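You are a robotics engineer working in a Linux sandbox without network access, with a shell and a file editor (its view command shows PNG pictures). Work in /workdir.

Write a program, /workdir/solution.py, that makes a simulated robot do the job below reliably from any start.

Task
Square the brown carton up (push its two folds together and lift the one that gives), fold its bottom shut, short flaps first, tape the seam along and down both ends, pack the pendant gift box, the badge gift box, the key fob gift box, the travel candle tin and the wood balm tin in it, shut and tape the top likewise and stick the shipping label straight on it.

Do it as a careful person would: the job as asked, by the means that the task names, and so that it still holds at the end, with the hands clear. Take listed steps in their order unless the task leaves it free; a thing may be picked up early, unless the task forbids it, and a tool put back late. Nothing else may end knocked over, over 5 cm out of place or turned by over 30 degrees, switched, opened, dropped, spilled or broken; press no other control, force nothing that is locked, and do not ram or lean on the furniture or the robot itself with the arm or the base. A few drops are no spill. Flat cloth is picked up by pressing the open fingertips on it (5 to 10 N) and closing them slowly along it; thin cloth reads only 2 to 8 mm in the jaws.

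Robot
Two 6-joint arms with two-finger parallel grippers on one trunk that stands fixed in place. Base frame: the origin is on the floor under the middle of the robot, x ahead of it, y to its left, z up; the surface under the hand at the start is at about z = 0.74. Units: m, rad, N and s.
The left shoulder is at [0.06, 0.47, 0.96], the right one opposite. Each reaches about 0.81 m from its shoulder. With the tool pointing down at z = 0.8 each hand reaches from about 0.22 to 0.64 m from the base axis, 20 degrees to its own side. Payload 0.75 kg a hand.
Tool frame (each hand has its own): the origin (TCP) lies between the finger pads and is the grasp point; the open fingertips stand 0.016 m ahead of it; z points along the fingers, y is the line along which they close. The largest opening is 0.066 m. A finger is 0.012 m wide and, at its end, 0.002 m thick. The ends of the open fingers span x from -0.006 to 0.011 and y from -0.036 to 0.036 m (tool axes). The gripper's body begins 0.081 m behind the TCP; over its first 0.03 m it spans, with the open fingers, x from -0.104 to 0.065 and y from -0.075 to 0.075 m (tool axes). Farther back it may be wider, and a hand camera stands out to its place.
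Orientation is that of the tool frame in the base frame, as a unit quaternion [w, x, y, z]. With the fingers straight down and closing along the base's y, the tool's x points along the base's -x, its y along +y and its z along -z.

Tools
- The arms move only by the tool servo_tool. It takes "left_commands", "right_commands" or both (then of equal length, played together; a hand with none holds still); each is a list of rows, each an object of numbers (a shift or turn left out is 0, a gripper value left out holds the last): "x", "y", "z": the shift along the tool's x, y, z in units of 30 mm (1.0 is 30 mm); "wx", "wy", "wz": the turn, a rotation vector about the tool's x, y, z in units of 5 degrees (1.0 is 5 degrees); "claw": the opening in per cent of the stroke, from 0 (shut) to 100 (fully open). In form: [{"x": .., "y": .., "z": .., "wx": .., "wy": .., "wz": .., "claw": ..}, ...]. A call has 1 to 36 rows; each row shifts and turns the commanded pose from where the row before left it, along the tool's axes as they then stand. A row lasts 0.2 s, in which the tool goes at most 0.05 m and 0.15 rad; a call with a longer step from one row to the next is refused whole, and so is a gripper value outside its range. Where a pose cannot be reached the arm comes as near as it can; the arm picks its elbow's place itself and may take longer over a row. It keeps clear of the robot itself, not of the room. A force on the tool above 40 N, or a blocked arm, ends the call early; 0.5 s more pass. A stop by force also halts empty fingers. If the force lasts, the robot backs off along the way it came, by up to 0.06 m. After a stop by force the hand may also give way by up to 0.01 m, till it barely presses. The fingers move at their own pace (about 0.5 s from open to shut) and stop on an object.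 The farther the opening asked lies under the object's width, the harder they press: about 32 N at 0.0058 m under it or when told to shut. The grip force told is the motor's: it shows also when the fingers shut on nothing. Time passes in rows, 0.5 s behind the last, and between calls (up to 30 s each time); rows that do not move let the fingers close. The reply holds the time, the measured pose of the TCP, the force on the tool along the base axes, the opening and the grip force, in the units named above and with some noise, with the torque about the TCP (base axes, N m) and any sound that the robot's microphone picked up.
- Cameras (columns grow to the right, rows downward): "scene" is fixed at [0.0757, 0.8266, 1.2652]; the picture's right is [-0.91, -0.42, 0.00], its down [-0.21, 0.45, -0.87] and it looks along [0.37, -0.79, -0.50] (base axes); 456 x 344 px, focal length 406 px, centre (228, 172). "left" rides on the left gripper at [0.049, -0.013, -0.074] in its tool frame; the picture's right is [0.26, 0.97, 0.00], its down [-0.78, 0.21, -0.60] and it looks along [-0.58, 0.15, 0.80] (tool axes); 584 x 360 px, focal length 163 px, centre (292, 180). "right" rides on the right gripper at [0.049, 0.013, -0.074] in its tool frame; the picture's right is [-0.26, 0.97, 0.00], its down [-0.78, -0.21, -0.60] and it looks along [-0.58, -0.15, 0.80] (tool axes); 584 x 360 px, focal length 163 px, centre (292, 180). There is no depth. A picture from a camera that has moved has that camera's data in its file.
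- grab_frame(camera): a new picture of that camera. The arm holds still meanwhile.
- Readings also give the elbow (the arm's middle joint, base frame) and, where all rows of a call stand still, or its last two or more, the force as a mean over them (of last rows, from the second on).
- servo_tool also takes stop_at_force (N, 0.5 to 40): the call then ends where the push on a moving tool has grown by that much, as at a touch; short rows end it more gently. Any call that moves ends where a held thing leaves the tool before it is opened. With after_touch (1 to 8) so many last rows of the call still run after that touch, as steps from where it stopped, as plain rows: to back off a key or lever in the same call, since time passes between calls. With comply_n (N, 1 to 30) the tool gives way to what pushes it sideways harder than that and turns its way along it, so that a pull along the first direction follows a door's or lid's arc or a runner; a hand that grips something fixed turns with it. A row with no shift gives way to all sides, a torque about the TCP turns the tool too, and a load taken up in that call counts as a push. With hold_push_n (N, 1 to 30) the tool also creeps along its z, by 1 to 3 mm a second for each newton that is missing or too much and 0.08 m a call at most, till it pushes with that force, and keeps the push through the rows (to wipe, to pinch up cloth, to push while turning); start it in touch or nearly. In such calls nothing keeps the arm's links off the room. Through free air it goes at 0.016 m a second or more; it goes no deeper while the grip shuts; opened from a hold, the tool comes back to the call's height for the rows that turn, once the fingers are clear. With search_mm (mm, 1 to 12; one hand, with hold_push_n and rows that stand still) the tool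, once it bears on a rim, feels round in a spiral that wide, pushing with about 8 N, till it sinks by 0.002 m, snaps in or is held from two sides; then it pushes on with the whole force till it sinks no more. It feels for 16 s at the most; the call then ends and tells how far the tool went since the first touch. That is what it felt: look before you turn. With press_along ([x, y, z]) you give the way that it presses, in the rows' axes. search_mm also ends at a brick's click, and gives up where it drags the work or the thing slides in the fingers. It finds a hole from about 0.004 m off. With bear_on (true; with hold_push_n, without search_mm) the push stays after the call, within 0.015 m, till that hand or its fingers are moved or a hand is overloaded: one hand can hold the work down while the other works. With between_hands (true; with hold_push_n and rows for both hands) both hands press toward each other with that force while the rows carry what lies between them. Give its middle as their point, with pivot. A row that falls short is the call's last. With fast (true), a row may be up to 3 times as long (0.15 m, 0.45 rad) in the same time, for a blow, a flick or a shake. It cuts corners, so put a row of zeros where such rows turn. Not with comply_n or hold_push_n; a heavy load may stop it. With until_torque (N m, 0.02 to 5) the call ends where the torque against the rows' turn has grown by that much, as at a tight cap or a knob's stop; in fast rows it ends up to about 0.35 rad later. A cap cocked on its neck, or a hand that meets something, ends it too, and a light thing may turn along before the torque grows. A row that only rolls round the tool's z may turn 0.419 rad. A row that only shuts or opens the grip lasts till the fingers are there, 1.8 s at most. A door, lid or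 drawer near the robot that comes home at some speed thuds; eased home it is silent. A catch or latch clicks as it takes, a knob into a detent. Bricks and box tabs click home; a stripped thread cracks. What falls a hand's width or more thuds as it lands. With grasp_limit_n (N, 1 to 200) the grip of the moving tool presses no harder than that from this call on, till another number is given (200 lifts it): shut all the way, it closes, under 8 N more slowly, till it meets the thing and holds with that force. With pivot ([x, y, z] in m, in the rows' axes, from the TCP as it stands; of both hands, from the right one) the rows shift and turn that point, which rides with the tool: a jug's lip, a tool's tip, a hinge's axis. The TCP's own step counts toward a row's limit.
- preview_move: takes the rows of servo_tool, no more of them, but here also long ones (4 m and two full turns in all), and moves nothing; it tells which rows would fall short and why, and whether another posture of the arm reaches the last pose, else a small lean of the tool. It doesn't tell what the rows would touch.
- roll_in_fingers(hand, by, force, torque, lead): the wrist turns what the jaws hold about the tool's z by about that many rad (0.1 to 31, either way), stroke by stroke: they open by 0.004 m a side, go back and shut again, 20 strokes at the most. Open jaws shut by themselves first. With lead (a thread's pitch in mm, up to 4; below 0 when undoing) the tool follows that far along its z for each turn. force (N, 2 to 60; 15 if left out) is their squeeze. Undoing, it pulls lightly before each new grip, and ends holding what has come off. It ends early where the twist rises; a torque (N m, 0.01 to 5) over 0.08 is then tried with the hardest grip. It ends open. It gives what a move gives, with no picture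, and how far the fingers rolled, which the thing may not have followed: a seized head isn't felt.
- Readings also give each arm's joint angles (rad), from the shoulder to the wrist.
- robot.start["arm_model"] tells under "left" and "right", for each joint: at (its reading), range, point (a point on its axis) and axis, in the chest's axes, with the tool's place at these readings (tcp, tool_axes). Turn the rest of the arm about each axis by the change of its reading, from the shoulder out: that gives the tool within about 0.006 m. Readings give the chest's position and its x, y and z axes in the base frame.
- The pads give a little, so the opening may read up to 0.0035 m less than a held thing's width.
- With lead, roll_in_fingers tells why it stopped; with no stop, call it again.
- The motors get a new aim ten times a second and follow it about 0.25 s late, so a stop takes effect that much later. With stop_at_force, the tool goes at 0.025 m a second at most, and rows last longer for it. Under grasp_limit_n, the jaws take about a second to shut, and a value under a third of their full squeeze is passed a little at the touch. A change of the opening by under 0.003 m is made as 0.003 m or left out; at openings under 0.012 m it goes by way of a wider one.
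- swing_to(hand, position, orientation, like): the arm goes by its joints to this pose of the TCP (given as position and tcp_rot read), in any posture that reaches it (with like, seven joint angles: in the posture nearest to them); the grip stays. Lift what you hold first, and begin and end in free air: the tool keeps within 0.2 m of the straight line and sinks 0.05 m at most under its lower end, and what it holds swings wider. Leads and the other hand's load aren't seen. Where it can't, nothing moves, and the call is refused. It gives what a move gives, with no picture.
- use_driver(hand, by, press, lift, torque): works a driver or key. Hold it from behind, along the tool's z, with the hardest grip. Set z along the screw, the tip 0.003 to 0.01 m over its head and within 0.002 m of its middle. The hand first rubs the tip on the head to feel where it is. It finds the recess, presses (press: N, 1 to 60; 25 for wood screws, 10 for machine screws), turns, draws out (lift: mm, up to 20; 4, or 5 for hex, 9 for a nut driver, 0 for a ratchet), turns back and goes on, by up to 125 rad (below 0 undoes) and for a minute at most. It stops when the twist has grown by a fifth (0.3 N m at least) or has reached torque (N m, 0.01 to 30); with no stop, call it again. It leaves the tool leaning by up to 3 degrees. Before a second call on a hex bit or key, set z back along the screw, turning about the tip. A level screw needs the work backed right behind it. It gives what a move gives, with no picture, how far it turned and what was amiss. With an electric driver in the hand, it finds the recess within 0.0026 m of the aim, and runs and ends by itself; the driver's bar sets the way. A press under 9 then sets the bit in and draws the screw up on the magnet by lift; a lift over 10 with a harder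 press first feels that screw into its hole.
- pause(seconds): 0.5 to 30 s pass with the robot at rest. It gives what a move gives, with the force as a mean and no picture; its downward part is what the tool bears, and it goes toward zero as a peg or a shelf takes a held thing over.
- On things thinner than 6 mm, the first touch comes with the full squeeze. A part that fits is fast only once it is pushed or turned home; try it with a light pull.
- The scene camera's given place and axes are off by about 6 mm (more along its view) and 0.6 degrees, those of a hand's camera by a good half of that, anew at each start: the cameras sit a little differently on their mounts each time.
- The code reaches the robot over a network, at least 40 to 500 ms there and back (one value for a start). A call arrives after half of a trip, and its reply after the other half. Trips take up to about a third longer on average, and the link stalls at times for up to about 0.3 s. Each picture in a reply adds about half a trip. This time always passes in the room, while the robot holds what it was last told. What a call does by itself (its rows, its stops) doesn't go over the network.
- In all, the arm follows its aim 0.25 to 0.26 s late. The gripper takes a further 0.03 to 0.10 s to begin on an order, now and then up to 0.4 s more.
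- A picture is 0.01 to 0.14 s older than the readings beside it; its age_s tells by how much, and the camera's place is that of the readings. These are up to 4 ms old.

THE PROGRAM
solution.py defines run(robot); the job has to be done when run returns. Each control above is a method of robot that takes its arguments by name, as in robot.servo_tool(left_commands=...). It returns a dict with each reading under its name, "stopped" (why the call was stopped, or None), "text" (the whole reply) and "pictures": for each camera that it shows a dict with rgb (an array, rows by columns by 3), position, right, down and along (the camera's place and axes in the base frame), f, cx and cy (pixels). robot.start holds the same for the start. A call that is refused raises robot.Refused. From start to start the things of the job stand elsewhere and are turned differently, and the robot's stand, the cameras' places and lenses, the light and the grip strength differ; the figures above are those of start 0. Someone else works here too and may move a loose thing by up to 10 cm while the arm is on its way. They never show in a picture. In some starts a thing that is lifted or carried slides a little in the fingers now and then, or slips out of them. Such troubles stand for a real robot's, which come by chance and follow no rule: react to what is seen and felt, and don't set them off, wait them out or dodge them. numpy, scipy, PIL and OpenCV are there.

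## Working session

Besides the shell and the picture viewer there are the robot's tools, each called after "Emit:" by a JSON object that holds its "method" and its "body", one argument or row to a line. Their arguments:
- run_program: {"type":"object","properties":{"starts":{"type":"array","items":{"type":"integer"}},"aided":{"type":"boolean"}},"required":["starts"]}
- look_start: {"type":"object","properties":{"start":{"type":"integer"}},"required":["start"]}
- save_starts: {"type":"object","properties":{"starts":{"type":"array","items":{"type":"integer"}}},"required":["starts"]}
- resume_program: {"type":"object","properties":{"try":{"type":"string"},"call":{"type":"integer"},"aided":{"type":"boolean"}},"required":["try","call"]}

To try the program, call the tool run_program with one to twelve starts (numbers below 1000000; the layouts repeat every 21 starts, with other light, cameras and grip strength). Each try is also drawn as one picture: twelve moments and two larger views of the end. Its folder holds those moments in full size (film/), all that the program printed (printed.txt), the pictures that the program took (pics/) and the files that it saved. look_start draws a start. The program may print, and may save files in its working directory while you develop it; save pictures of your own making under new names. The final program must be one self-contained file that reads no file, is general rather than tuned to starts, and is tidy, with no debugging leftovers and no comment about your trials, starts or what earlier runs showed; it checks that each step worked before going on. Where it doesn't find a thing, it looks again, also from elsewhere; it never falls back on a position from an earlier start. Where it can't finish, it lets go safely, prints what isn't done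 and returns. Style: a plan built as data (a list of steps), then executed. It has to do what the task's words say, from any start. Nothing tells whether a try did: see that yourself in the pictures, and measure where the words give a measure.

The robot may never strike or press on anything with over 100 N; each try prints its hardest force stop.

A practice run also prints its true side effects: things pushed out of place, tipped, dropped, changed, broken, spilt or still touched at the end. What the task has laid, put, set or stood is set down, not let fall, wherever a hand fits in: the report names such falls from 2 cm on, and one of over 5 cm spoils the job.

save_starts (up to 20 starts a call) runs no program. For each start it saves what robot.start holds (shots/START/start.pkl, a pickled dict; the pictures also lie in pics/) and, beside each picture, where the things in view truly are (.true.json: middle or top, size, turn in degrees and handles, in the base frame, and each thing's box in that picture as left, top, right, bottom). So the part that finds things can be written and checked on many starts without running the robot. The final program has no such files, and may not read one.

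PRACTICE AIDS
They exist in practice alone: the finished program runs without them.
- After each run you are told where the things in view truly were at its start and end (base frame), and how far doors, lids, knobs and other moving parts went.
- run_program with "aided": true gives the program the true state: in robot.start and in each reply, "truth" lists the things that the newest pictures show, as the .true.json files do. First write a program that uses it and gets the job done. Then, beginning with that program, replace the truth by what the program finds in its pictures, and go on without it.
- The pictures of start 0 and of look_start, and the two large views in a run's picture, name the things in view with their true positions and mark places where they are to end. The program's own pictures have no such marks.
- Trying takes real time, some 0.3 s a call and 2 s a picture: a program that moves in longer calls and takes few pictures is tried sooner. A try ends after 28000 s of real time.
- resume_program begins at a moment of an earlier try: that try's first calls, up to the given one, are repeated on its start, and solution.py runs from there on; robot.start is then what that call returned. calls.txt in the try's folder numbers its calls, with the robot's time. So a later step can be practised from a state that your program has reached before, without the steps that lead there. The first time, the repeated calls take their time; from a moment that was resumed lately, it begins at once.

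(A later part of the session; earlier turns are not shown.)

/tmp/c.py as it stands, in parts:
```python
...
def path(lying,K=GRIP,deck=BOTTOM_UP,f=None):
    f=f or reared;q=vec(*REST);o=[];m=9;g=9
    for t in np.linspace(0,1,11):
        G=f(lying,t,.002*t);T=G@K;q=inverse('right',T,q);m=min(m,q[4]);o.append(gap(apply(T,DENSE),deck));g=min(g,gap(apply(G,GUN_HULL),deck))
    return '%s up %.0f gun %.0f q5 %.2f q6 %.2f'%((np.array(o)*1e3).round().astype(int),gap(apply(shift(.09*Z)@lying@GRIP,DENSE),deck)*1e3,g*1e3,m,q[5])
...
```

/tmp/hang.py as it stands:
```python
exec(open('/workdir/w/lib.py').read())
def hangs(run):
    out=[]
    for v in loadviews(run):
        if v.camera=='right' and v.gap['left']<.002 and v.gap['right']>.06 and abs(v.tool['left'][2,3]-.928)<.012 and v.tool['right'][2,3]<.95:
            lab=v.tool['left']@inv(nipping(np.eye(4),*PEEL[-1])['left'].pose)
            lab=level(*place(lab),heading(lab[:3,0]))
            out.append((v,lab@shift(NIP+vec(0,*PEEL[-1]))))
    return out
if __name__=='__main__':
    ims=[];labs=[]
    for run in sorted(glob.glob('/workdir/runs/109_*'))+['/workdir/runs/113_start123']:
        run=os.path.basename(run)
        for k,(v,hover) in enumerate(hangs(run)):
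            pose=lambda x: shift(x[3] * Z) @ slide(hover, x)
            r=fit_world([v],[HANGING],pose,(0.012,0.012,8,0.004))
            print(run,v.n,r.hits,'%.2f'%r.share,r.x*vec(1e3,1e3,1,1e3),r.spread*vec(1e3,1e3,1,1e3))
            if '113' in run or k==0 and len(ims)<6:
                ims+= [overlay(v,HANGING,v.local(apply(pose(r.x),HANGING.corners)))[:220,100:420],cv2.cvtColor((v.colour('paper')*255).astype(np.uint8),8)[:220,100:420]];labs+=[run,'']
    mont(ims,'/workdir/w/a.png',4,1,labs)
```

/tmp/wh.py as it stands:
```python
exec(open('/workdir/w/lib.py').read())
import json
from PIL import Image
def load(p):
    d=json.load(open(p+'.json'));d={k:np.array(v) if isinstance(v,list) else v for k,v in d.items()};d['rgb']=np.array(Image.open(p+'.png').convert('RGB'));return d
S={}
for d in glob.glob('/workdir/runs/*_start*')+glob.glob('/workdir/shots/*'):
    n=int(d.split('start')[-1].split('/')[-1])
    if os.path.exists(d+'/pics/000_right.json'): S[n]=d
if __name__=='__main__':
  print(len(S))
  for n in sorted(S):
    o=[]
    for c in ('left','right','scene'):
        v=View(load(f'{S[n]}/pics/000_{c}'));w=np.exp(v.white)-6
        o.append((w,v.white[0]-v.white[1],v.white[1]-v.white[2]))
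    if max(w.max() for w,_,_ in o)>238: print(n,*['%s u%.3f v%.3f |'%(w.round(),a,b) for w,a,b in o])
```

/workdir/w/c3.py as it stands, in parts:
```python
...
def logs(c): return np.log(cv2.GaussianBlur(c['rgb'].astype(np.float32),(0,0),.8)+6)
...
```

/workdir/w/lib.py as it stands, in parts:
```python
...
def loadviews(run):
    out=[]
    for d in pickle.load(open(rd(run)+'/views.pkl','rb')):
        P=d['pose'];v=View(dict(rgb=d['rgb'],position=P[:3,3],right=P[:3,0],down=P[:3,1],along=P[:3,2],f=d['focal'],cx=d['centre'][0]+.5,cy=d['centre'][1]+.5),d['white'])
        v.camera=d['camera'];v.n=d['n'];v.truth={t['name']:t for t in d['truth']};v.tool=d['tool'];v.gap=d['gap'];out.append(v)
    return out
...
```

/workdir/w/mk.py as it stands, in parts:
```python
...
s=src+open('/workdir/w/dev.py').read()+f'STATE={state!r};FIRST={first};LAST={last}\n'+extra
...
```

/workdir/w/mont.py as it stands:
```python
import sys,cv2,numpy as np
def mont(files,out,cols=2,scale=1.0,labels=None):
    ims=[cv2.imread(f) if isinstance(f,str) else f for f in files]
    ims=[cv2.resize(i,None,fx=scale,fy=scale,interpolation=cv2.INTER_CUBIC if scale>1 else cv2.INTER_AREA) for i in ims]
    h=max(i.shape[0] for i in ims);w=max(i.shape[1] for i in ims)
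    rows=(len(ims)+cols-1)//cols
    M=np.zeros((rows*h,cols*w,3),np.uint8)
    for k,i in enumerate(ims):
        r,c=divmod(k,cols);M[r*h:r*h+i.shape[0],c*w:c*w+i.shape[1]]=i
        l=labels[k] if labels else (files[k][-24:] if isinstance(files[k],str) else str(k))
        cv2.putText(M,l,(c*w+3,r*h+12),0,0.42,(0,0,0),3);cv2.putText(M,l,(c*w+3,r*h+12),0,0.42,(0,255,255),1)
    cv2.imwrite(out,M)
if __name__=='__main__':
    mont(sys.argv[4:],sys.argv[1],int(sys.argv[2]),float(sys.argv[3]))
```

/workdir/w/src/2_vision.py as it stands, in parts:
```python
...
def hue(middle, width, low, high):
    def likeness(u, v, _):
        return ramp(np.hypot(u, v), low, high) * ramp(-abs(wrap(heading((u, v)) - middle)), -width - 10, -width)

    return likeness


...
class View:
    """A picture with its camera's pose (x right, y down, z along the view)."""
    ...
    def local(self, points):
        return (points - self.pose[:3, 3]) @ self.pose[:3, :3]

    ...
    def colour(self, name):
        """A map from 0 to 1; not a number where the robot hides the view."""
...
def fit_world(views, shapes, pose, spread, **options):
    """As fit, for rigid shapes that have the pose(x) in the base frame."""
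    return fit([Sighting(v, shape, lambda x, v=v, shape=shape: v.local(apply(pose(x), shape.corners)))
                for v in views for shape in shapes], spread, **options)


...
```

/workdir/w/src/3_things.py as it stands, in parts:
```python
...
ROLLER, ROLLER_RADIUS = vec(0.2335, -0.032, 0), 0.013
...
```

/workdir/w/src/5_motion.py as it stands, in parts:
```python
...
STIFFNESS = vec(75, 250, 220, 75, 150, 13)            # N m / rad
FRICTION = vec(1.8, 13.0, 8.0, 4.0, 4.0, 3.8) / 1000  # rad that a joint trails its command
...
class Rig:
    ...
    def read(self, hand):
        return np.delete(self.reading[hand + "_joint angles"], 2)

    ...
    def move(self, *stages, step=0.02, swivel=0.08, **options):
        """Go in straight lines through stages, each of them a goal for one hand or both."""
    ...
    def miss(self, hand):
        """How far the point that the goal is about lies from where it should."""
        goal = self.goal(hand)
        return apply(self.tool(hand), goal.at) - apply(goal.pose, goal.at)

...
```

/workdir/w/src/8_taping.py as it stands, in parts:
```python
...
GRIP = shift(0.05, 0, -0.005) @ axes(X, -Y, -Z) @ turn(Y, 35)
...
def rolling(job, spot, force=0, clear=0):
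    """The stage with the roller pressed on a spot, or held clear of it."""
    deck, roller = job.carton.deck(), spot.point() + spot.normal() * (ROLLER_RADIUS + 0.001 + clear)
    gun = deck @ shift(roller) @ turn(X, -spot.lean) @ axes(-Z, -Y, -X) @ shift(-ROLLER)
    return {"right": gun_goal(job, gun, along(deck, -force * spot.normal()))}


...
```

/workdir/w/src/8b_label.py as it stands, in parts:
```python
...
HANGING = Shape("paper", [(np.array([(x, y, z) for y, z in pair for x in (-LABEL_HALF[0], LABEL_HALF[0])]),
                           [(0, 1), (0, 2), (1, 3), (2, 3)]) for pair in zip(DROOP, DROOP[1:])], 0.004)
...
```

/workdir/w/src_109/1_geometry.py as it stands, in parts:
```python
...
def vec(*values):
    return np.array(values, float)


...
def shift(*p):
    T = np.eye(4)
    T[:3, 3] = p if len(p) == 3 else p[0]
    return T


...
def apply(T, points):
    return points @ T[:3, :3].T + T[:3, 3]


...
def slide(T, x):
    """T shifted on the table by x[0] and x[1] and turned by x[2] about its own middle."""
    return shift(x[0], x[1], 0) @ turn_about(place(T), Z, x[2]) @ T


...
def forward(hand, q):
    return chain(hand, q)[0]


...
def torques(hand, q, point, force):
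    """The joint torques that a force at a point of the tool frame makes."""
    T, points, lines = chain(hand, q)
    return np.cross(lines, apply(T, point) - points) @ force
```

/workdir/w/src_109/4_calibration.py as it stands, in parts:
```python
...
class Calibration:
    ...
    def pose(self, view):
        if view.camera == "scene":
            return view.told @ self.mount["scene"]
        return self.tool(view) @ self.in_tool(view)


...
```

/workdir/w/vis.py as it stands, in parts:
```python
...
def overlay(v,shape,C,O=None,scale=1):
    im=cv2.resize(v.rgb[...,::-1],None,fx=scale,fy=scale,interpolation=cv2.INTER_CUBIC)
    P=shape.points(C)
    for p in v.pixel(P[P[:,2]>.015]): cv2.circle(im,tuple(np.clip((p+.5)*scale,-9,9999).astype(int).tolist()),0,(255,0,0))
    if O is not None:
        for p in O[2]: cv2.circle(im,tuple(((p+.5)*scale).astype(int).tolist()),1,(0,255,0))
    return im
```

```bash
cd /workdir; cat > /tmp/wh2.py <<'E'
exec(open('/tmp/hang.py').read().split("if __name__")[0])
V=[v for v in loadviews('113_start123') if v.camera=='right']
def rewhite(v,w):
    P=v.pose;x=View(dict(rgb=v.rgb,position=P[:3,3],right=P[:3,0],down=P[:3,1],along=P[:3,2],f=v.focal,cx=v.centre[0]+.5,cy=v.centre[1]+.5),w);return x
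w=V[0].white;w2=np.maximum(w,w[2]+vec(.2,.14,0))
ims=[];labs=[]
g=lambda m:cv2.cvtColor((np.nan_to_num(m,nan=.3)*255).astype(np.uint8),8)
for v in [V[0],V[2],V[7],V[9]]:
    ims+=[v.rgb[...,::-1].copy(),g(v.colour('card')),g(rewhite(v,w2).colour('card'))];labs+=[str(v.n),'old','new']
for v,hover in hangs('113_start123')[:2]:
    x=rewhite(v,w2);pose=lambda x: shift(x[3] * Z) @ slide(hover, x)
    r=fit_world([x],[HANGING],pose,(0.012,0.012,8,0.004));print(r.hits,r.share,r.x*vec(1e3,1e3,1,1e3))
    ims+=[overlay(v,HANGING,v.local(apply(pose(r.x),HANGING.corners))),g(v.colour('paper')),g(x.colour('paper'))];labs+=[str(v.n),'old','new']
    print([v.rgb[y-2:y+3,x_-2:x_+3].mean((0,1)).round() for x_,y in ((285,60),(340,60),(330,150),(310,175),(150,80),(195,45),(205,80))])
mont(ims,'/workdir/w/a.png',3,.65,labs)
E
python3 /tmp/wh2.py
```

```text
48 1.0 [ 1.73  5.99 -0.51 -4.95]
[array([254., 254., 245.]), array([254., 254., 228.]), array([255., 255., 231.]), array([253., 247., 209.]), array([226., 183., 129.]), array([254., 254., 254.]), array([254., 254., 248.])]
48 1.0 [ 0.62  1.7  -0.56 -3.68]
[array([242., 238., 223.]), array([254., 255., 236.]), array([254., 255., 238.]), array([255., 253., 217.]), array([234., 190., 135.]), array([254., 254., 254.]), array([254., 254., 253.])]
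```

View /workdir/w/a.png

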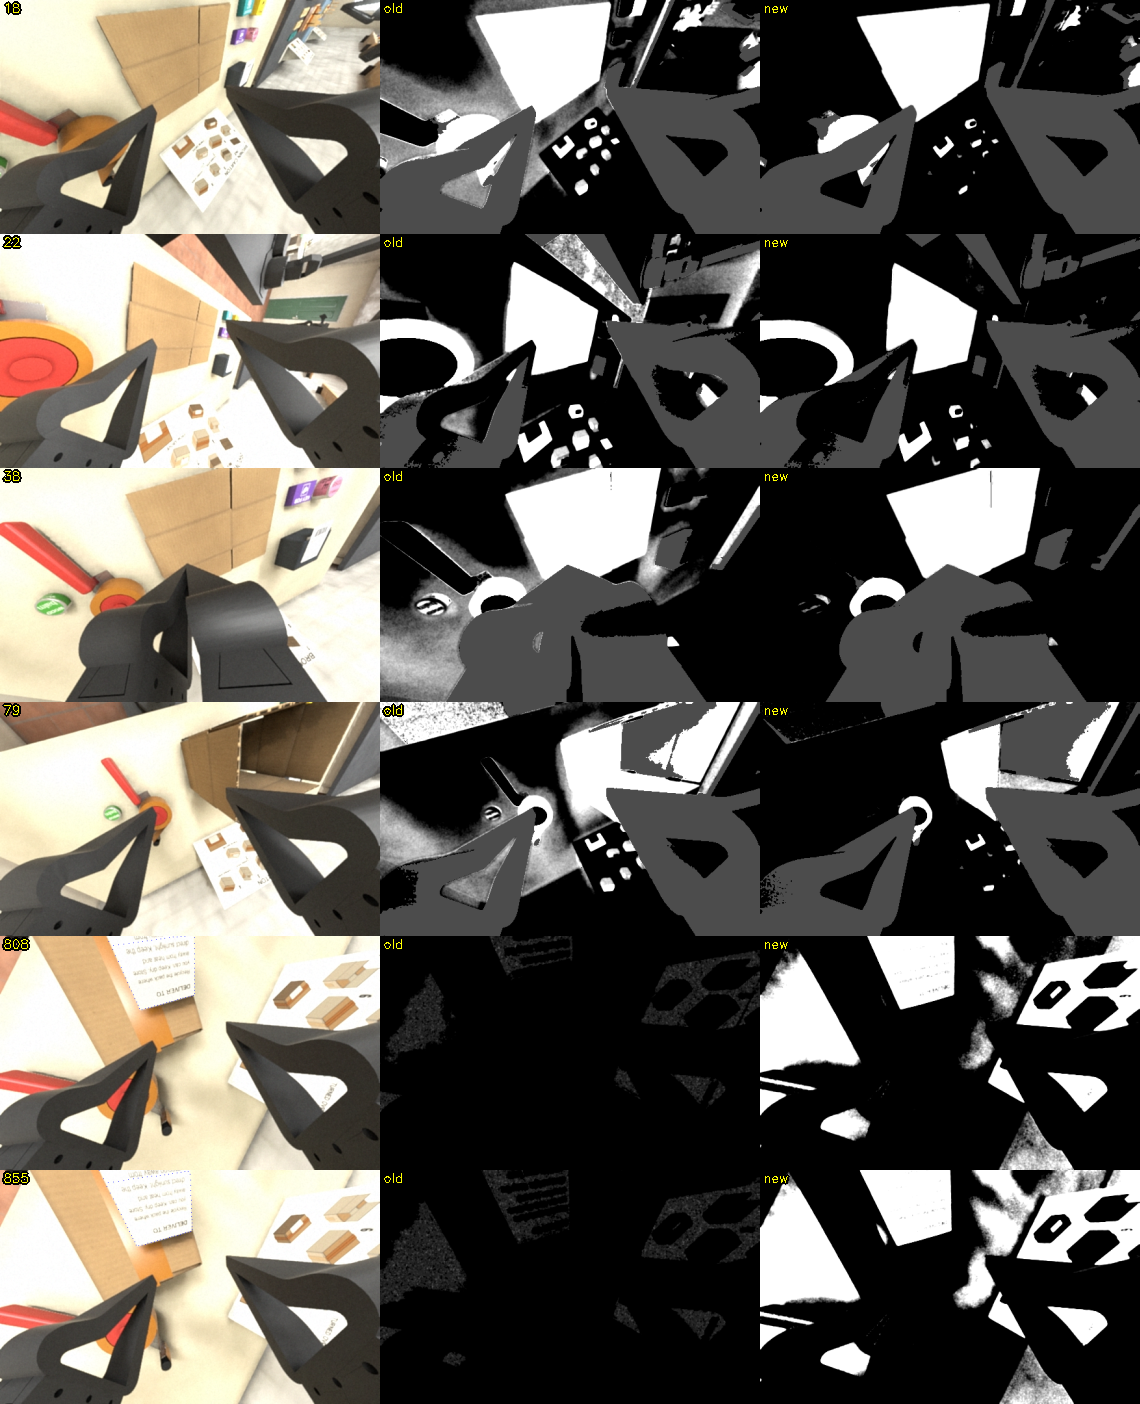

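```bash
cd /workdir; cat > /tmp/sk.py <<'E'
exec(open('/workdir/w/lib.py').read())
at=apply(inv(GRIP),ROLLER)
for run in sorted(glob.glob('/workdir/runs/109_*'))+['/workdir/runs/113_start123']:
    o=[]
    for e in pickle.load(open(run+'/log.pkl','rb')):
        if e['h']=='right' and e['w']>0 and abs(e['push'][2]+6)<.01:
            o.append('%3.0f/%4.1f'%((apply(forward('right',e['got']),at)-apply(forward('right',e['q']),at))[2]*1e3,e['F'][2]))
    print(os.path.basename(run)[4:],' '.join(o))
q=e['q']
for run in ['/workdir/runs/113_start123']:
    for e in pickle.load(open(run+'/log.pkl','rb')):
        if e['h']=='right' and e['w']>0 and abs(e['push'][2]+6)<.01:
            dq=torques('right',e['q'],at,-Z)/STIFFNESS
            print('mm/N',(apply(forward('right',e['q']+dq),at)-apply(forward('right',e['q']),at))*1e3,'fric mm',(apply(forward('right',e['q']+np.sign(dq)*FRICTION),at)-apply(forward('right',e['q']),at))*1e3)
E
python3 /tmp/sk.py | head -18; grep -n "GUN_WEIGHT" w/src/3*
```

```text
start25  -2/ 3.7  -2/ 0.4  -1/ 6.8  -1/ 2.5  -4/ 6.9  -4/-0.1  -4/ 3.6  -3/ 0.9
start26  -2/ 6.4  -2/ 4.7  -1/ 5.7  -2/-1.3  -2/ 5.5  -2/ 0.4  -3/ 7.1  -2/-0.3
start27  -2/ 5.2  -2/ 2.8  -2/ 7.0  -1/ 1.9  -3/ 6.2  -2/ 1.8  -1/ 6.8  -1/ 0.5
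start28  -2/ 2.7  -3/ 2.2  -1/ 6.5  -1/-0.9  -3/ 6.8  -2/ 1.7  -3/ 4.5  -1/-0.7
start34  -0/ 4.0  -2/ 3.7  -1/ 5.4  -1/-1.0  -2/ 6.1  -6/ 0.8  -2/ 5.4  -1/ 0.7
start35  -1/ 8.0  -2/ 3.2  -1/ 4.5  -2/-0.9  -1/ 5.8  -3/-1.4  -2/ 5.0  -2/-0.5
start36  -2/ 8.7  -1/ 4.2  -2/ 6.6  -2/-1.5  -2/ 3.4  -2/ 0.1  -2/ 5.7  -0/ 1.8
start37  -3/ 4.2  -2/ 1.7  -3/ 5.7  -1/ 0.8  -3/ 4.4  -4/ 0.6  -2/ 5.8  -1/ 1.2
start38  -0/ 8.5  -1/ 2.8  -1/ 7.9  -0/ 0.1  -2/ 6.8  -3/-1.4  -1/ 8.0  -1/ 2.2
start39  -3/ 6.9  -4/ 4.4  -3/ 9.6  -0/-1.2  -4/ 6.4  -4/ 1.2  -3/ 4.9  -2/ 0.7
start41  -2/ 4.6  -2/ 3.0  -3/ 7.3  -3/-1.9  -3/ 5.0  -3/-0.4  -2/ 7.0  -1/ 3.3
start44  -3/ 5.3  -3/ 2.3  -1/ 6.6  -2/-1.9  -3/ 3.6  -3/ 0.5  -3/ 3.3  -2/ 2.8
start123  -5/ 6.4  -5/ 1.1  -6/ 5.2  -6/-3.7  -6/ 4.9  -6/ 1.9  -6/ 5.0  -5/-1.2  -5/ 4.0  -6/-1.0  -6/ 5.8  -5/-2.2
mm/N [-0.51 -0.9  -2.1 ] fric mm [ -2.99  -3.25 -10.85]
mm/N [-0.45 -1.04 -2.14] fric mm [ -2.01  -4.19 -10.89]
mm/N [-0.47 -1.01 -2.12] fric mm [ -2.24  -3.99 -10.87]
mm/N [-0.56 -0.74 -2.04] fric mm [ -2.77  -3.08 -10.75]
mm/N [-0.52 -0.9  -2.16] fric mm [ -3.01  -3.15 -11.  ]
123:GUN_WEIGHT, GUN_BALANCE = 4.5, vec(0.115, 0.015, 0)
```

```bash
cd /workdir; python3 - <<'E'
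import glob
def rep(pat,a,b):
    f=glob.glob('/workdir/w/src/'+pat+'*')[0];s=open(f).read()
    if b in s: print('already',pat);return
    assert s.count(a)==1,(pat,s.count(a));open(f,'w').write(s.replace(a,b))
rep('2_vision','''        return np.median(logs[near], 0)
''','''        colour = np.median(logs[near], 0)
        overexposed = colour[0] > np.log(256)
        return np.minimum(colour, colour[0] - TABLE_TINT) if overexposed else colour
''')
rep('2_vision','''    "pink": hue(328, 16, 0.12, 0.32),
}
''','''    "pink": hue(328, 16, 0.12, 0.32),
}
TABLE_TINT = vec(0, 0.05, 0.21)  # how far its log colours lie below red, for a picture too bright to show that
''')
rep('8_taping','''    """Roll the tape on along the top."""
''','''    """Roll the tape on along the top, at the height where the roller feels it."""
''')
rep('8_taping','''    rig.move(*[rolling(job, spot, 6) for spot in spots[1:]], step=0.007)
''','''    felt = np.clip(rig.miss("right")[2], -0.01, 0)
    rig.move(*[rolling(job, spot, 6, felt) for spot in spots], step=0.007)
''')
E
python3 w/mk.py 19 <<'E'
_stroke=stroke
def stroke(job, spots):
    _stroke(job,spots);L=[e for e in job.rig.robot.log if e['h']=='right'][-3:]
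    print(' S',*['F%.1f g%.1f'%(e['F'][2],e['gap']) for e in L[:2]],end='')
AFTER=False
E
python3 /tmp/wh.py
```

```text
64
11 [254. 242. 205.] u0.050 v0.160 | [201. 178. 144.] u0.119 v0.205 | [193. 172. 138.] u0.110 v0.210 |
39 [196. 201. 177.] u-0.028 v0.128 | [240. 230. 192.] u0.044 v0.175 | [191. 180. 149.] u0.059 v0.180 |
44 [222. 197. 159.] u0.116 v0.206 | [239. 222. 193.] u0.073 v0.136 | [192. 181. 153.] u0.054 v0.165 |
123 [182. 173. 151.] u0.047 v0.131 | [254. 242. 205.] u0.050 v0.160 | [205. 178. 144.] u0.140 v0.203 |
129 [246. 230. 194.] u0.067 v0.162 | [210. 195. 165.] u0.071 v0.164 | [188. 171. 142.] u0.090 v0.178 |
```

Emit:
{"method": "run_program", "body": {
  "starts": [123,117,11,44],
  "aided": true
}}

```text
start 123: the program ran to its end; ended at 1346 s after 799 calls; force stops 0; side effects: none; picture: runs/114_start123/film.png
truly, at the start (base frame, m): brown carton middle [0.425, 0.105, 0.742], turned -90.0 degrees; pendant gift box middle [0.31, 0.295, 0.753], turned -86.0 degrees; brown carton inside top [0.38, 0.105, 0.818], turned -90.0 degrees; badge gift box middle [0.315, 0.39, 0.756], turned -96.0 degrees; key fob gift box middle [0.395, 0.3, 0.751], turned -93.0 degrees; travel candle tin middle [0.405, 0.4, 0.759], turned -90.0 degrees; wood balm tin middle [0.435, -0.39, 0.752], turned -90.0 degrees; shipping label middle [0.54, 0.34, 0.815], turned -90.0 degrees; brown carton back bottom flap middle [0.336, -0.045, 0.751], turned to 0.0 degrees (shut 90.0, open 0.0); label feeder middle [0.566, 0.34, 0.777], turned -90.0 degrees; brown carton back wall middle [0.425, -0.045, 0.751], turned to 178.0 degrees (shut 90.0, open 0.0); brown carton front bottom flap middle [0.336, 0.105, 0.742], turned to 0.0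 degrees (shut 90.0, open 0.0); brown carton left bottom flap middle [0.34, 0.14, 0.748], turned to 0.0 degrees (shut 90.0, open 0.0); brown carton left wall middle [0.425, 0.14, 0.748], turned to 2.0 degrees (shut 90.0, open 0.0); brown carton back top flap middle [0.514, -0.045, 0.751], turned to 0.0 degrees (shut 90.0, open 0.0); brown carton front top flap middle [0.514, 0.105, 0.742], turned to 0.0 degrees (shut 90.0, open 0.0)
truly, at the end (base frame, m): brown carton middle [0.465, -0.031, 0.792], turned -44.0 degrees; shipping label middle [0.436, -0.065, 0.845], turned -133.0 degrees; red tape gun middle [0.459, -0.277, 0.769], turned 8.0 degrees; label feeder middle [0.566, 0.34, 0.777], turned -90.0 degrees; brown carton back top flap middle [0.39, -0.119, 0.843], turned to 90.3 degrees (shut 90.0, open 0.0); brown carton back wall middle [0.364, -0.146, 0.792], turned to 92.5 degrees (shut 90.0, open 0.0); brown carton right wall middle [0.495, -0.166, 0.792], turned to 87.5 degrees (shut 90.0, open 0.0); brown carton front top flap middle [0.439, -0.059, 0.843], turned to 90.5 degrees (shut 90.0, open 0.0); brown carton left top flap middle [0.362, -0.036, 0.834], turned to 97.5 degrees (shut 90.0, open 0.0)
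truly, parts that move: brown carton back bottom flap turns from 90 (shut) to 0 (open) degrees: 0 at the start, 0 to 90.5 on the way, 90.3 at the end; brown carton back wall turns from 90 (shut) to 0 (open) degrees: 178 at the start, 45 to 178 on the way, 92.5 at the end; brown carton front bottom flap turns from 90 (shut) to 0 (open) degrees: 0 at the start, 0 to 90.5 on the way, 90.2 at the end; brown carton left bottom flap turns from 90 (shut) to 0 (open) degrees: 0 at the start, 0 to 172 on the way, 94.6 at the end; brown carton left wall turns from 90 (shut) to 0 (open) degrees: 2 at the start, 2 to 135 on the way, 87.5 at the end; brown carton back top flap turns from 90 (shut) to 0 (open) degrees: 0 at the start, -78.7 to 90.6 on the way, 90.3 at the end; brown carton front top flap turns from 90 (shut) to 0 (open) degrees: 0 at the start, -76.1 to 90.5 on the way, 90.5 at the end; brown carton left top flap turns from 90 (shut) to 0 (open) degrees: 0 at the start, 0 to 172 on the way, 97.5 at the end
 [0] m1.00 m1.00 m0.94 [1] m0.96 [2] m0.92 [3] m0.85 [4] S F5.9 g21.7 F3.7 g21.7 S F4.3 g21.7 F0.8 g21.7 m0.86 [5] m0.94 [6] m0.89 [7] m0.88 [8] m0.87 [9] m0.79 I penda t 0  [10] m0.79 I badge t 0  [11] m0.77 I key f t 0  [12] m0.77 I trave t 0  [13] m0.88 I wood  t 0  [14] m0.85 [15] m0.80 [16] S F-2.0 g21.7 F-5.3 g26.1    # 590 TEXT right hand out of reach, approached as far as the arm can: row 1 (row 1: the arm can't take that pose from this posture; short by 0.004 m and 0.017 rad)
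Could not tape the top: the right arm cannot reach [ 0.4 -0.1  1. ].
   FAILED at call 597 ['tape:1550', 'lay_strip:1510', 'stroke:1969', 'stroke:1439', 'move:776', 'solve:664']
 >> 598  c 413,-88,792 y47 e -1,6,1 -0.5 w 87.5 rb 93
 m0.73 S F7.1 g22.0 F4.1 g21.7 S F8.6 g21.7 F4.4 g21.7 m0.77 [17] m0.85 [18] m0.82   L 798  436,-65,845 yaw -133.0 tilt 0 size 76,114,0 z 844,845 feeder 566,340,777 -90.0 tip 349,157,1030 miss -1,-2,-0 F -3,3,-1 g66.1
 [19]

start 117: the program ran to its end; ended at 1346 s after 700 calls; force stops 0; side effects: none; picture: runs/114_start117/film.png
truly, at the start (base frame, m): brown carton middle [0.425, 0.105, 0.742], turned -90.0 degrees; pendant gift box middle [0.31, 0.295, 0.753], turned -86.0 degrees; brown carton inside top [0.38, 0.105, 0.818], turned -90.0 degrees; badge gift box middle [0.315, 0.39, 0.756], turned -96.0 degrees; key fob gift box middle [0.395, 0.3, 0.751], turned -93.0 degrees; travel candle tin middle [0.405, 0.4, 0.759], turned -90.0 degrees; wood balm tin middle [0.435, -0.39, 0.752], turned -90.0 degrees; shipping label middle [0.54, 0.34, 0.815], turned -90.0 degrees; brown carton back bottom flap middle [0.336, -0.045, 0.751], turned to 0.0 degrees (shut 90.0, open 0.0); brown carton back wall middle [0.425, -0.045, 0.751], turned to 178.0 degrees (shut 90.0, open 0.0); brown carton front bottom flap middle [0.336, 0.105, 0.742], turned to 0.0 degrees (shut 90.0, open 0.0); brown carton left bottom flap middle [0.34, 0.14, 0.748], turned to 0.0 degrees (shut 90.0, open 0.0); brown carton back top flap middle [0.514, -0.045, 0.751], turned to 0.0 degrees (shut 90.0, open 0.0); brown carton left wall middle [0.425, 0.14, 0.748], turned to 2.0 degrees (shut 90.0, open 0.0); label feeder middle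 [0.566, 0.34, 0.777], turned -90.0 degrees; brown carton front top flap middle [0.514, 0.105, 0.742], turned to 0.0 degrees (shut 90.0, open 0.0)
truly, at the end (base frame, m): brown carton middle [0.452, -0.024, 0.792], turned -41.0 degrees; shipping label middle [0.425, -0.062, 0.845], turned -130.0 degrees; red tape gun middle [0.458, -0.279, 0.769], turned 6.0 degrees; label feeder middle [0.566, 0.34, 0.777], turned -90.0 degrees; brown carton back top flap middle [0.381, -0.115, 0.843], turned to 90.3 degrees (shut 90.0, open 0.0); brown carton back wall middle [0.356, -0.144, 0.792], turned to 92.5 degrees (shut 90.0, open 0.0); brown carton front top flap middle [0.427, -0.053, 0.843], turned to 90.5 degrees (shut 90.0, open 0.0); brown carton left top flap middle [0.349, -0.034, 0.833], turned to 98.8 degrees (shut 90.0, open 0.0)
truly, parts that move: brown carton back bottom flap turns from 90 (shut) to 0 (open) degrees: 0 at the start, 0 to 90.5 on the way, 90.2 at the end; brown carton back wall turns from 90 (shut) to 0 (open) degrees: 178 at the start, 45 to 178 on the way, 92.5 at the end; brown carton front bottom flap turns from 90 (shut) to 0 (open) degrees: 0 at the start, 0 to 90.5 on the way, 90.2 at the end; brown carton left bottom flap turns from 90 (shut) to 0 (open) degrees: 0 at the start, 0 to 172 on the way, 94.1 at the end; brown carton back top flap turns from 90 (shut) to 0 (open) degrees: 0 at the start, -79.5 to 90.6 on the way, 90.3 at the end; brown carton left wall turns from 90 (shut) to 0 (open) degrees: 2 at the start, 2 to 135 on the way, 87.5 at the end; brown carton front top flap turns from 90 (shut) to 0 (open) degrees: 0 at the start, -79.2 to 90.6 on the way, 90.5 at the end; brown carton left top flap turns from 90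 (shut) to 0 (open) degrees: 0 at the start, 0 to 172 on the way, 98.8 at the end
 [0] m1.01 m1.00 m0.95 [1] m1.04 [2] m0.96 [3] m0.97 [4] S F5.3 g21.9 F5.1 g21.8 S F5.3 g21.9 F-0.8 g21.8 m0.87 [5] m0.94 m0.93 [6] m0.89 [7] m0.89 [8] m0.88 [9] m0.72 I penda t 0  [10] m0.77 I badge t 0  [11] m0.72 I key f t 0  [12] m0.72 I trave t 0  [13] m0.85 I wood  t 0  [14]    # 478 STOP row 1 (right hand): the held thing left the tool; the commanded pose is no
 m0.87 [15] m0.85 [16] S F4.4 g21.8 F1.8 g21.7 S F5.9 g21.7 F1.7 g21.7 m0.92 [17] m0.94 [18] m0.86   L 699  425,-62,845 yaw -130.0 tilt 0 size 76,114,0 z 844,845 feeder 566,340,777 -90.0 tip 350,156,1030 miss -0,-1,0 F -3,3,-1 g66.0
 [19]

start 11: the program ran to its end; ended at 766 s after 529 calls; force stops 0; side effects: none; picture: runs/114_start11/film.png
truly, at the start (base frame, m): brown carton middle [0.425, 0.105, 0.742], turned -90.0 degrees; pendant gift box middle [0.31, 0.295, 0.753], turned -86.0 degrees; brown carton inside top [0.38, 0.105, 0.818], turned -90.0 degrees; badge gift box middle [0.315, 0.39, 0.756], turned -96.0 degrees; key fob gift box middle [0.395, 0.3, 0.751], turned -93.0 degrees; travel candle tin middle [0.405, 0.4, 0.759], turned -90.0 degrees; wood balm tin middle [0.435, -0.39, 0.752], turned -90.0 degrees; shipping label middle [0.54, 0.34, 0.815], turned -90.0 degrees; brown carton back bottom flap middle [0.336, -0.045, 0.751], turned to 0.0 degrees (shut 90.0, open 0.0); brown carton back wall middle [0.425, -0.045, 0.751], turned to 178.0 degrees (shut 90.0, open 0.0); brown carton front bottom flap middle [0.336, 0.105, 0.742], turned to 0.0 degrees (shut 90.0, open 0.0); brown carton back top flap middle [0.514, -0.045, 0.751], turned to 0.0 degrees (shut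 90.0, open 0.0); brown carton left bottom flap middle [0.34, 0.14, 0.748], turned to 0.0 degrees (shut 90.0, open 0.0); label feeder middle [0.566, 0.34, 0.777], turned -90.0 degrees; brown carton left wall middle [0.425, 0.14, 0.748], turned to 2.0 degrees (shut 90.0, open 0.0); brown carton front top flap middle [0.514, 0.105, 0.742], turned to 0.0 degrees (shut 90.0, open 0.0)
truly, at the end (base frame, m): brown carton middle [0.446, 0.045, 0.792], turned -92.0 degrees; travel candle tin middle [0.357, 0.379, 0.759], turned -91.0 degrees; wood balm tin middle [0.435, -0.39, 0.752], turned -90.0 degrees; shipping label middle [0.54, 0.34, 0.815], turned -90.0 degrees; brown carton left top flap middle [0.373, 0.156, 0.877], turned to 0.1 degrees (shut 90.0, open 0.0); red tape gun middle [0.449, -0.277, 0.769], turned 5.0 degrees; label feeder middle [0.566, 0.34, 0.777], turned -90.0 degrees; brown carton left wall middle [0.373, 0.156, 0.792], turned to 87.5 degrees (shut 90.0, open 0.0); brown carton right top flap middle [0.365, -0.067, 0.877], turned to -0.0 degrees (shut 90.0, open 0.0); brown carton back top flap middle [0.269, 0.045, 0.873], turned to -38.0 degrees (shut 90.0, open 0.0); brown carton right wall middle [0.365, -0.067, 0.792], turned to 87.5 degrees (shut 90.0, open 0.0); brown carton front top flap middle [0.468, 0.044, 0.874], turned to -35.4 degrees (shut 90.0, open 0.0); brown carton back wall middle [0.292, 0.044, 0.792], turned to 92.5 degrees (shut 90.0, open 0.0)
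truly, parts that move: brown carton back bottom flap turns from 90 (shut) to 0 (open) degrees: 0 at the start, -0.6 to 90.5 on the way, 90.4 at the end; brown carton back wall turns from 90 (shut) to 0 (open) degrees: 178 at the start, 45 to 178 on the way, 92.5 at the end; brown carton front bottom flap turns from 90 (shut) to 0 (open) degrees: 0 at the start, -0.5 to 90.5 on the way, 90.3 at the end; brown carton back top flap turns from 90 (shut) to 0 (open) degrees: 0 at the start, -78.2 to 1.6 on the way, -38 at the end; brown carton left bottom flap turns from 90 (shut) to 0 (open) degrees: 0 at the start, 0 to 172 on the way, 93.4 at the end; brown carton left wall turns from 90 (shut) to 0 (open) degrees: 2 at the start, 2 to 135 on the way, 87.5 at the end; brown carton front top flap turns from 90 (shut) to 0 (open) degrees: 0 at the start, -73.6 to 5.9 on the way, -35.4 at the end; brown carton left top flap turns from 90 (shut) to 0 (open) degrees: 0 at the start, 0 to 0.1 on the way, 0.1 at the end
 [0] m1.00 m0.99 m0.92 [1] m0.94 [2] m0.86 [3] m0.94 [4] S F10.1 g21.9 F5.1 g21.9 S F8.2 g21.9 F0.3 g21.9 m0.89 [5] m0.90 [6] m0.84 [7] m0.92 [8] m0.87 [9] m0.76 I penda t 0  [10] m0.79 I badge t 0  [11] m0.77 I key f t 0  [12]    # MOVED travel ca 432 405,400,759 -90.0 -> 433 357,379,759 -91.0
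Could not pack the travel candle tin: the travel candle tin is not to be found.
   FAILED at call 446 ['pack:1629', 'pick:1606', 'approach:955', 'locate:948', 'search:944']
 >> 447  c 369,44,792 y-1 e -1,-0,1 -0.1 w 87.5 ft -35 bt -38
 m0.89Could not pack the travel candle tin: the travel candle tin is not to be found.
   FAILED at call 483 ['pack:1629', 'pick:1605', 'locate:948', 'search:944']
 >> 484  c 369,44,792 y-1 e -1,2,1 -0.7 w 87.5 ft -35 bt -38
 m0.90Could not pack the travel candle tin: the travel candle tin is not to be found.
   FAILED at call 520 ['pack:1629', 'pick:1605', 'locate:948', 'search:944']
 >> 521  c 369,44,792 y-1 e -1,2,1 -0.6 w 87.5 ft -35 bt -38
GAVE UP

start 44: the program ran to its end; ended at 1125 s after 696 calls; force stops 0; side effects: none; picture: runs/114_start44/film.png
truly, at the start (base frame, m): brown carton middle [0.48, 0.103, 0.742], turned -115.0 degrees; pendant gift box middle [0.355, 0.309, 0.753], turned -100.0 degrees; brown carton inside top [0.44, 0.122, 0.818], turned -115.0 degrees; badge gift box middle [0.441, 0.414, 0.756], turned -115.0 degrees; key fob gift box middle [0.484, 0.3, 0.751], turned -106.0 degrees; travel candle tin middle [0.577, 0.385, 0.759], turned -77.0 degrees; wood balm tin middle [0.595, -0.412, 0.752], turned -123.0 degrees; shipping label middle [0.675, 0.254, 0.815], turned -87.0 degrees; brown carton back bottom flap middle [0.336, 0.005, 0.751], turned to 0.0 degrees (shut 90.0, open 0.0); brown carton back wall middle [0.416, -0.033, 0.751], turned to 178.0 degrees (shut 90.0, open 0.0); brown carton back top flap middle [0.496, -0.071, 0.751], turned to 0.0 degrees (shut 90.0, open 0.0); brown carton front bottom flap middle [0.4, 0.141, 0.742], turned to 0.0 degrees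 (shut 90.0, open 0.0); brown carton left bottom flap middle [0.419, 0.171, 0.748], turned to 0.0 degrees (shut 90.0, open 0.0); brown carton left wall middle [0.496, 0.135, 0.748], turned to 2.0 degrees (shut 90.0, open 0.0); brown carton front top flap middle [0.561, 0.065, 0.742], turned to 0.0 degrees (shut 90.0, open 0.0); brown carton left top flap middle [0.572, 0.098, 0.748], turned to 0.0 degrees (shut 90.0, open 0.0)
truly, at the end (base frame, m): brown carton middle [0.46, -0.027, 0.792], turned -45.0 degrees; shipping label middle [0.43, -0.063, 0.845], turned -132.0 degrees; red tape gun middle [0.495, -0.281, 0.769], turned 6.0 degrees; brown carton back top flap middle [0.384, -0.113, 0.843], turned to 90.3 degrees (shut 90.0, open 0.0); brown carton back wall middle [0.357, -0.14, 0.792], turned to 92.6 degrees (shut 90.0, open 0.0); brown carton right wall middle [0.488, -0.163, 0.792], turned to 87.4 degrees (shut 90.0, open 0.0); brown carton front top flap middle [0.433, -0.054, 0.843], turned to 90.4 degrees (shut 90.0, open 0.0); brown carton left top flap middle [0.357, -0.031, 0.835], turned to 95.8 degrees (shut 90.0, open 0.0)
truly, parts that move: brown carton back bottom flap turns from 90 (shut) to 0 (open) degrees: 0 at the start, -0.1 to 90.5 on the way, 90 at the end; brown carton back wall turns from 90 (shut) to 0 (open) degrees: 178 at the start, 45 to 178 on the way, 92.6 at the end; brown carton back top flap turns from 90 (shut) to 0 (open) degrees: 0 at the start, -78.7 to 90.5 on the way, 90.3 at the end; brown carton front bottom flap turns from 90 (shut) to 0 (open) degrees: 0 at the start, 0 to 90.5 on the way, 90.2 at the end; brown carton left bottom flap turns from 90 (shut) to 0 (open) degrees: 0 at the start, 0 to 172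 on the way, 94.4 at the end; brown carton left wall turns from 90 (shut) to 0 (open) degrees: 2 at the start, 2 to 135 on the way, 87.4 at the end; brown carton front top flap turns from 90 (shut) to 0 (open) degrees: 0 at the start, -77.4 to 90.5 on the way, 90.4 at the end; brown carton left top flap turns from 90 (shut) to 0 (open) degrees: 0 at the start, 0 to 172 on the way, 95.8 at the end
 [0] m0.99 m1.00 m0.90 [1] m0.94 [2] m0.91 [3] m0.90 [4] S F5.7 g21.9 F2.8 g21.8 S F3.1 g21.8 F0.5 g21.8 m0.82 [5] m0.86 [6] m0.87 [7] m0.93 [8] m0.86 [9] m0.76 I penda t 0  [10] m0.76 I badge t 0  [11] m0.75 I key f t 0  [12] m0.74 I trave t 0  [13] m0.86 I wood  t 0  [14] m0.83 [15] m0.88 [16] S F3.3 g21.9 F0.8 g21.8 S F6.3 g21.8 F2.4 g21.8 m0.89 [17] m0.84 [18] m0.83   L 695  430,-63,845 yaw -132.0 tilt 0 size 76,114,0 z 844,845 feeder 701,255,777 -87.0 tip 350,161,1029 miss -0,1,-1 F -4,4,-2 g65.9
 [19]
```

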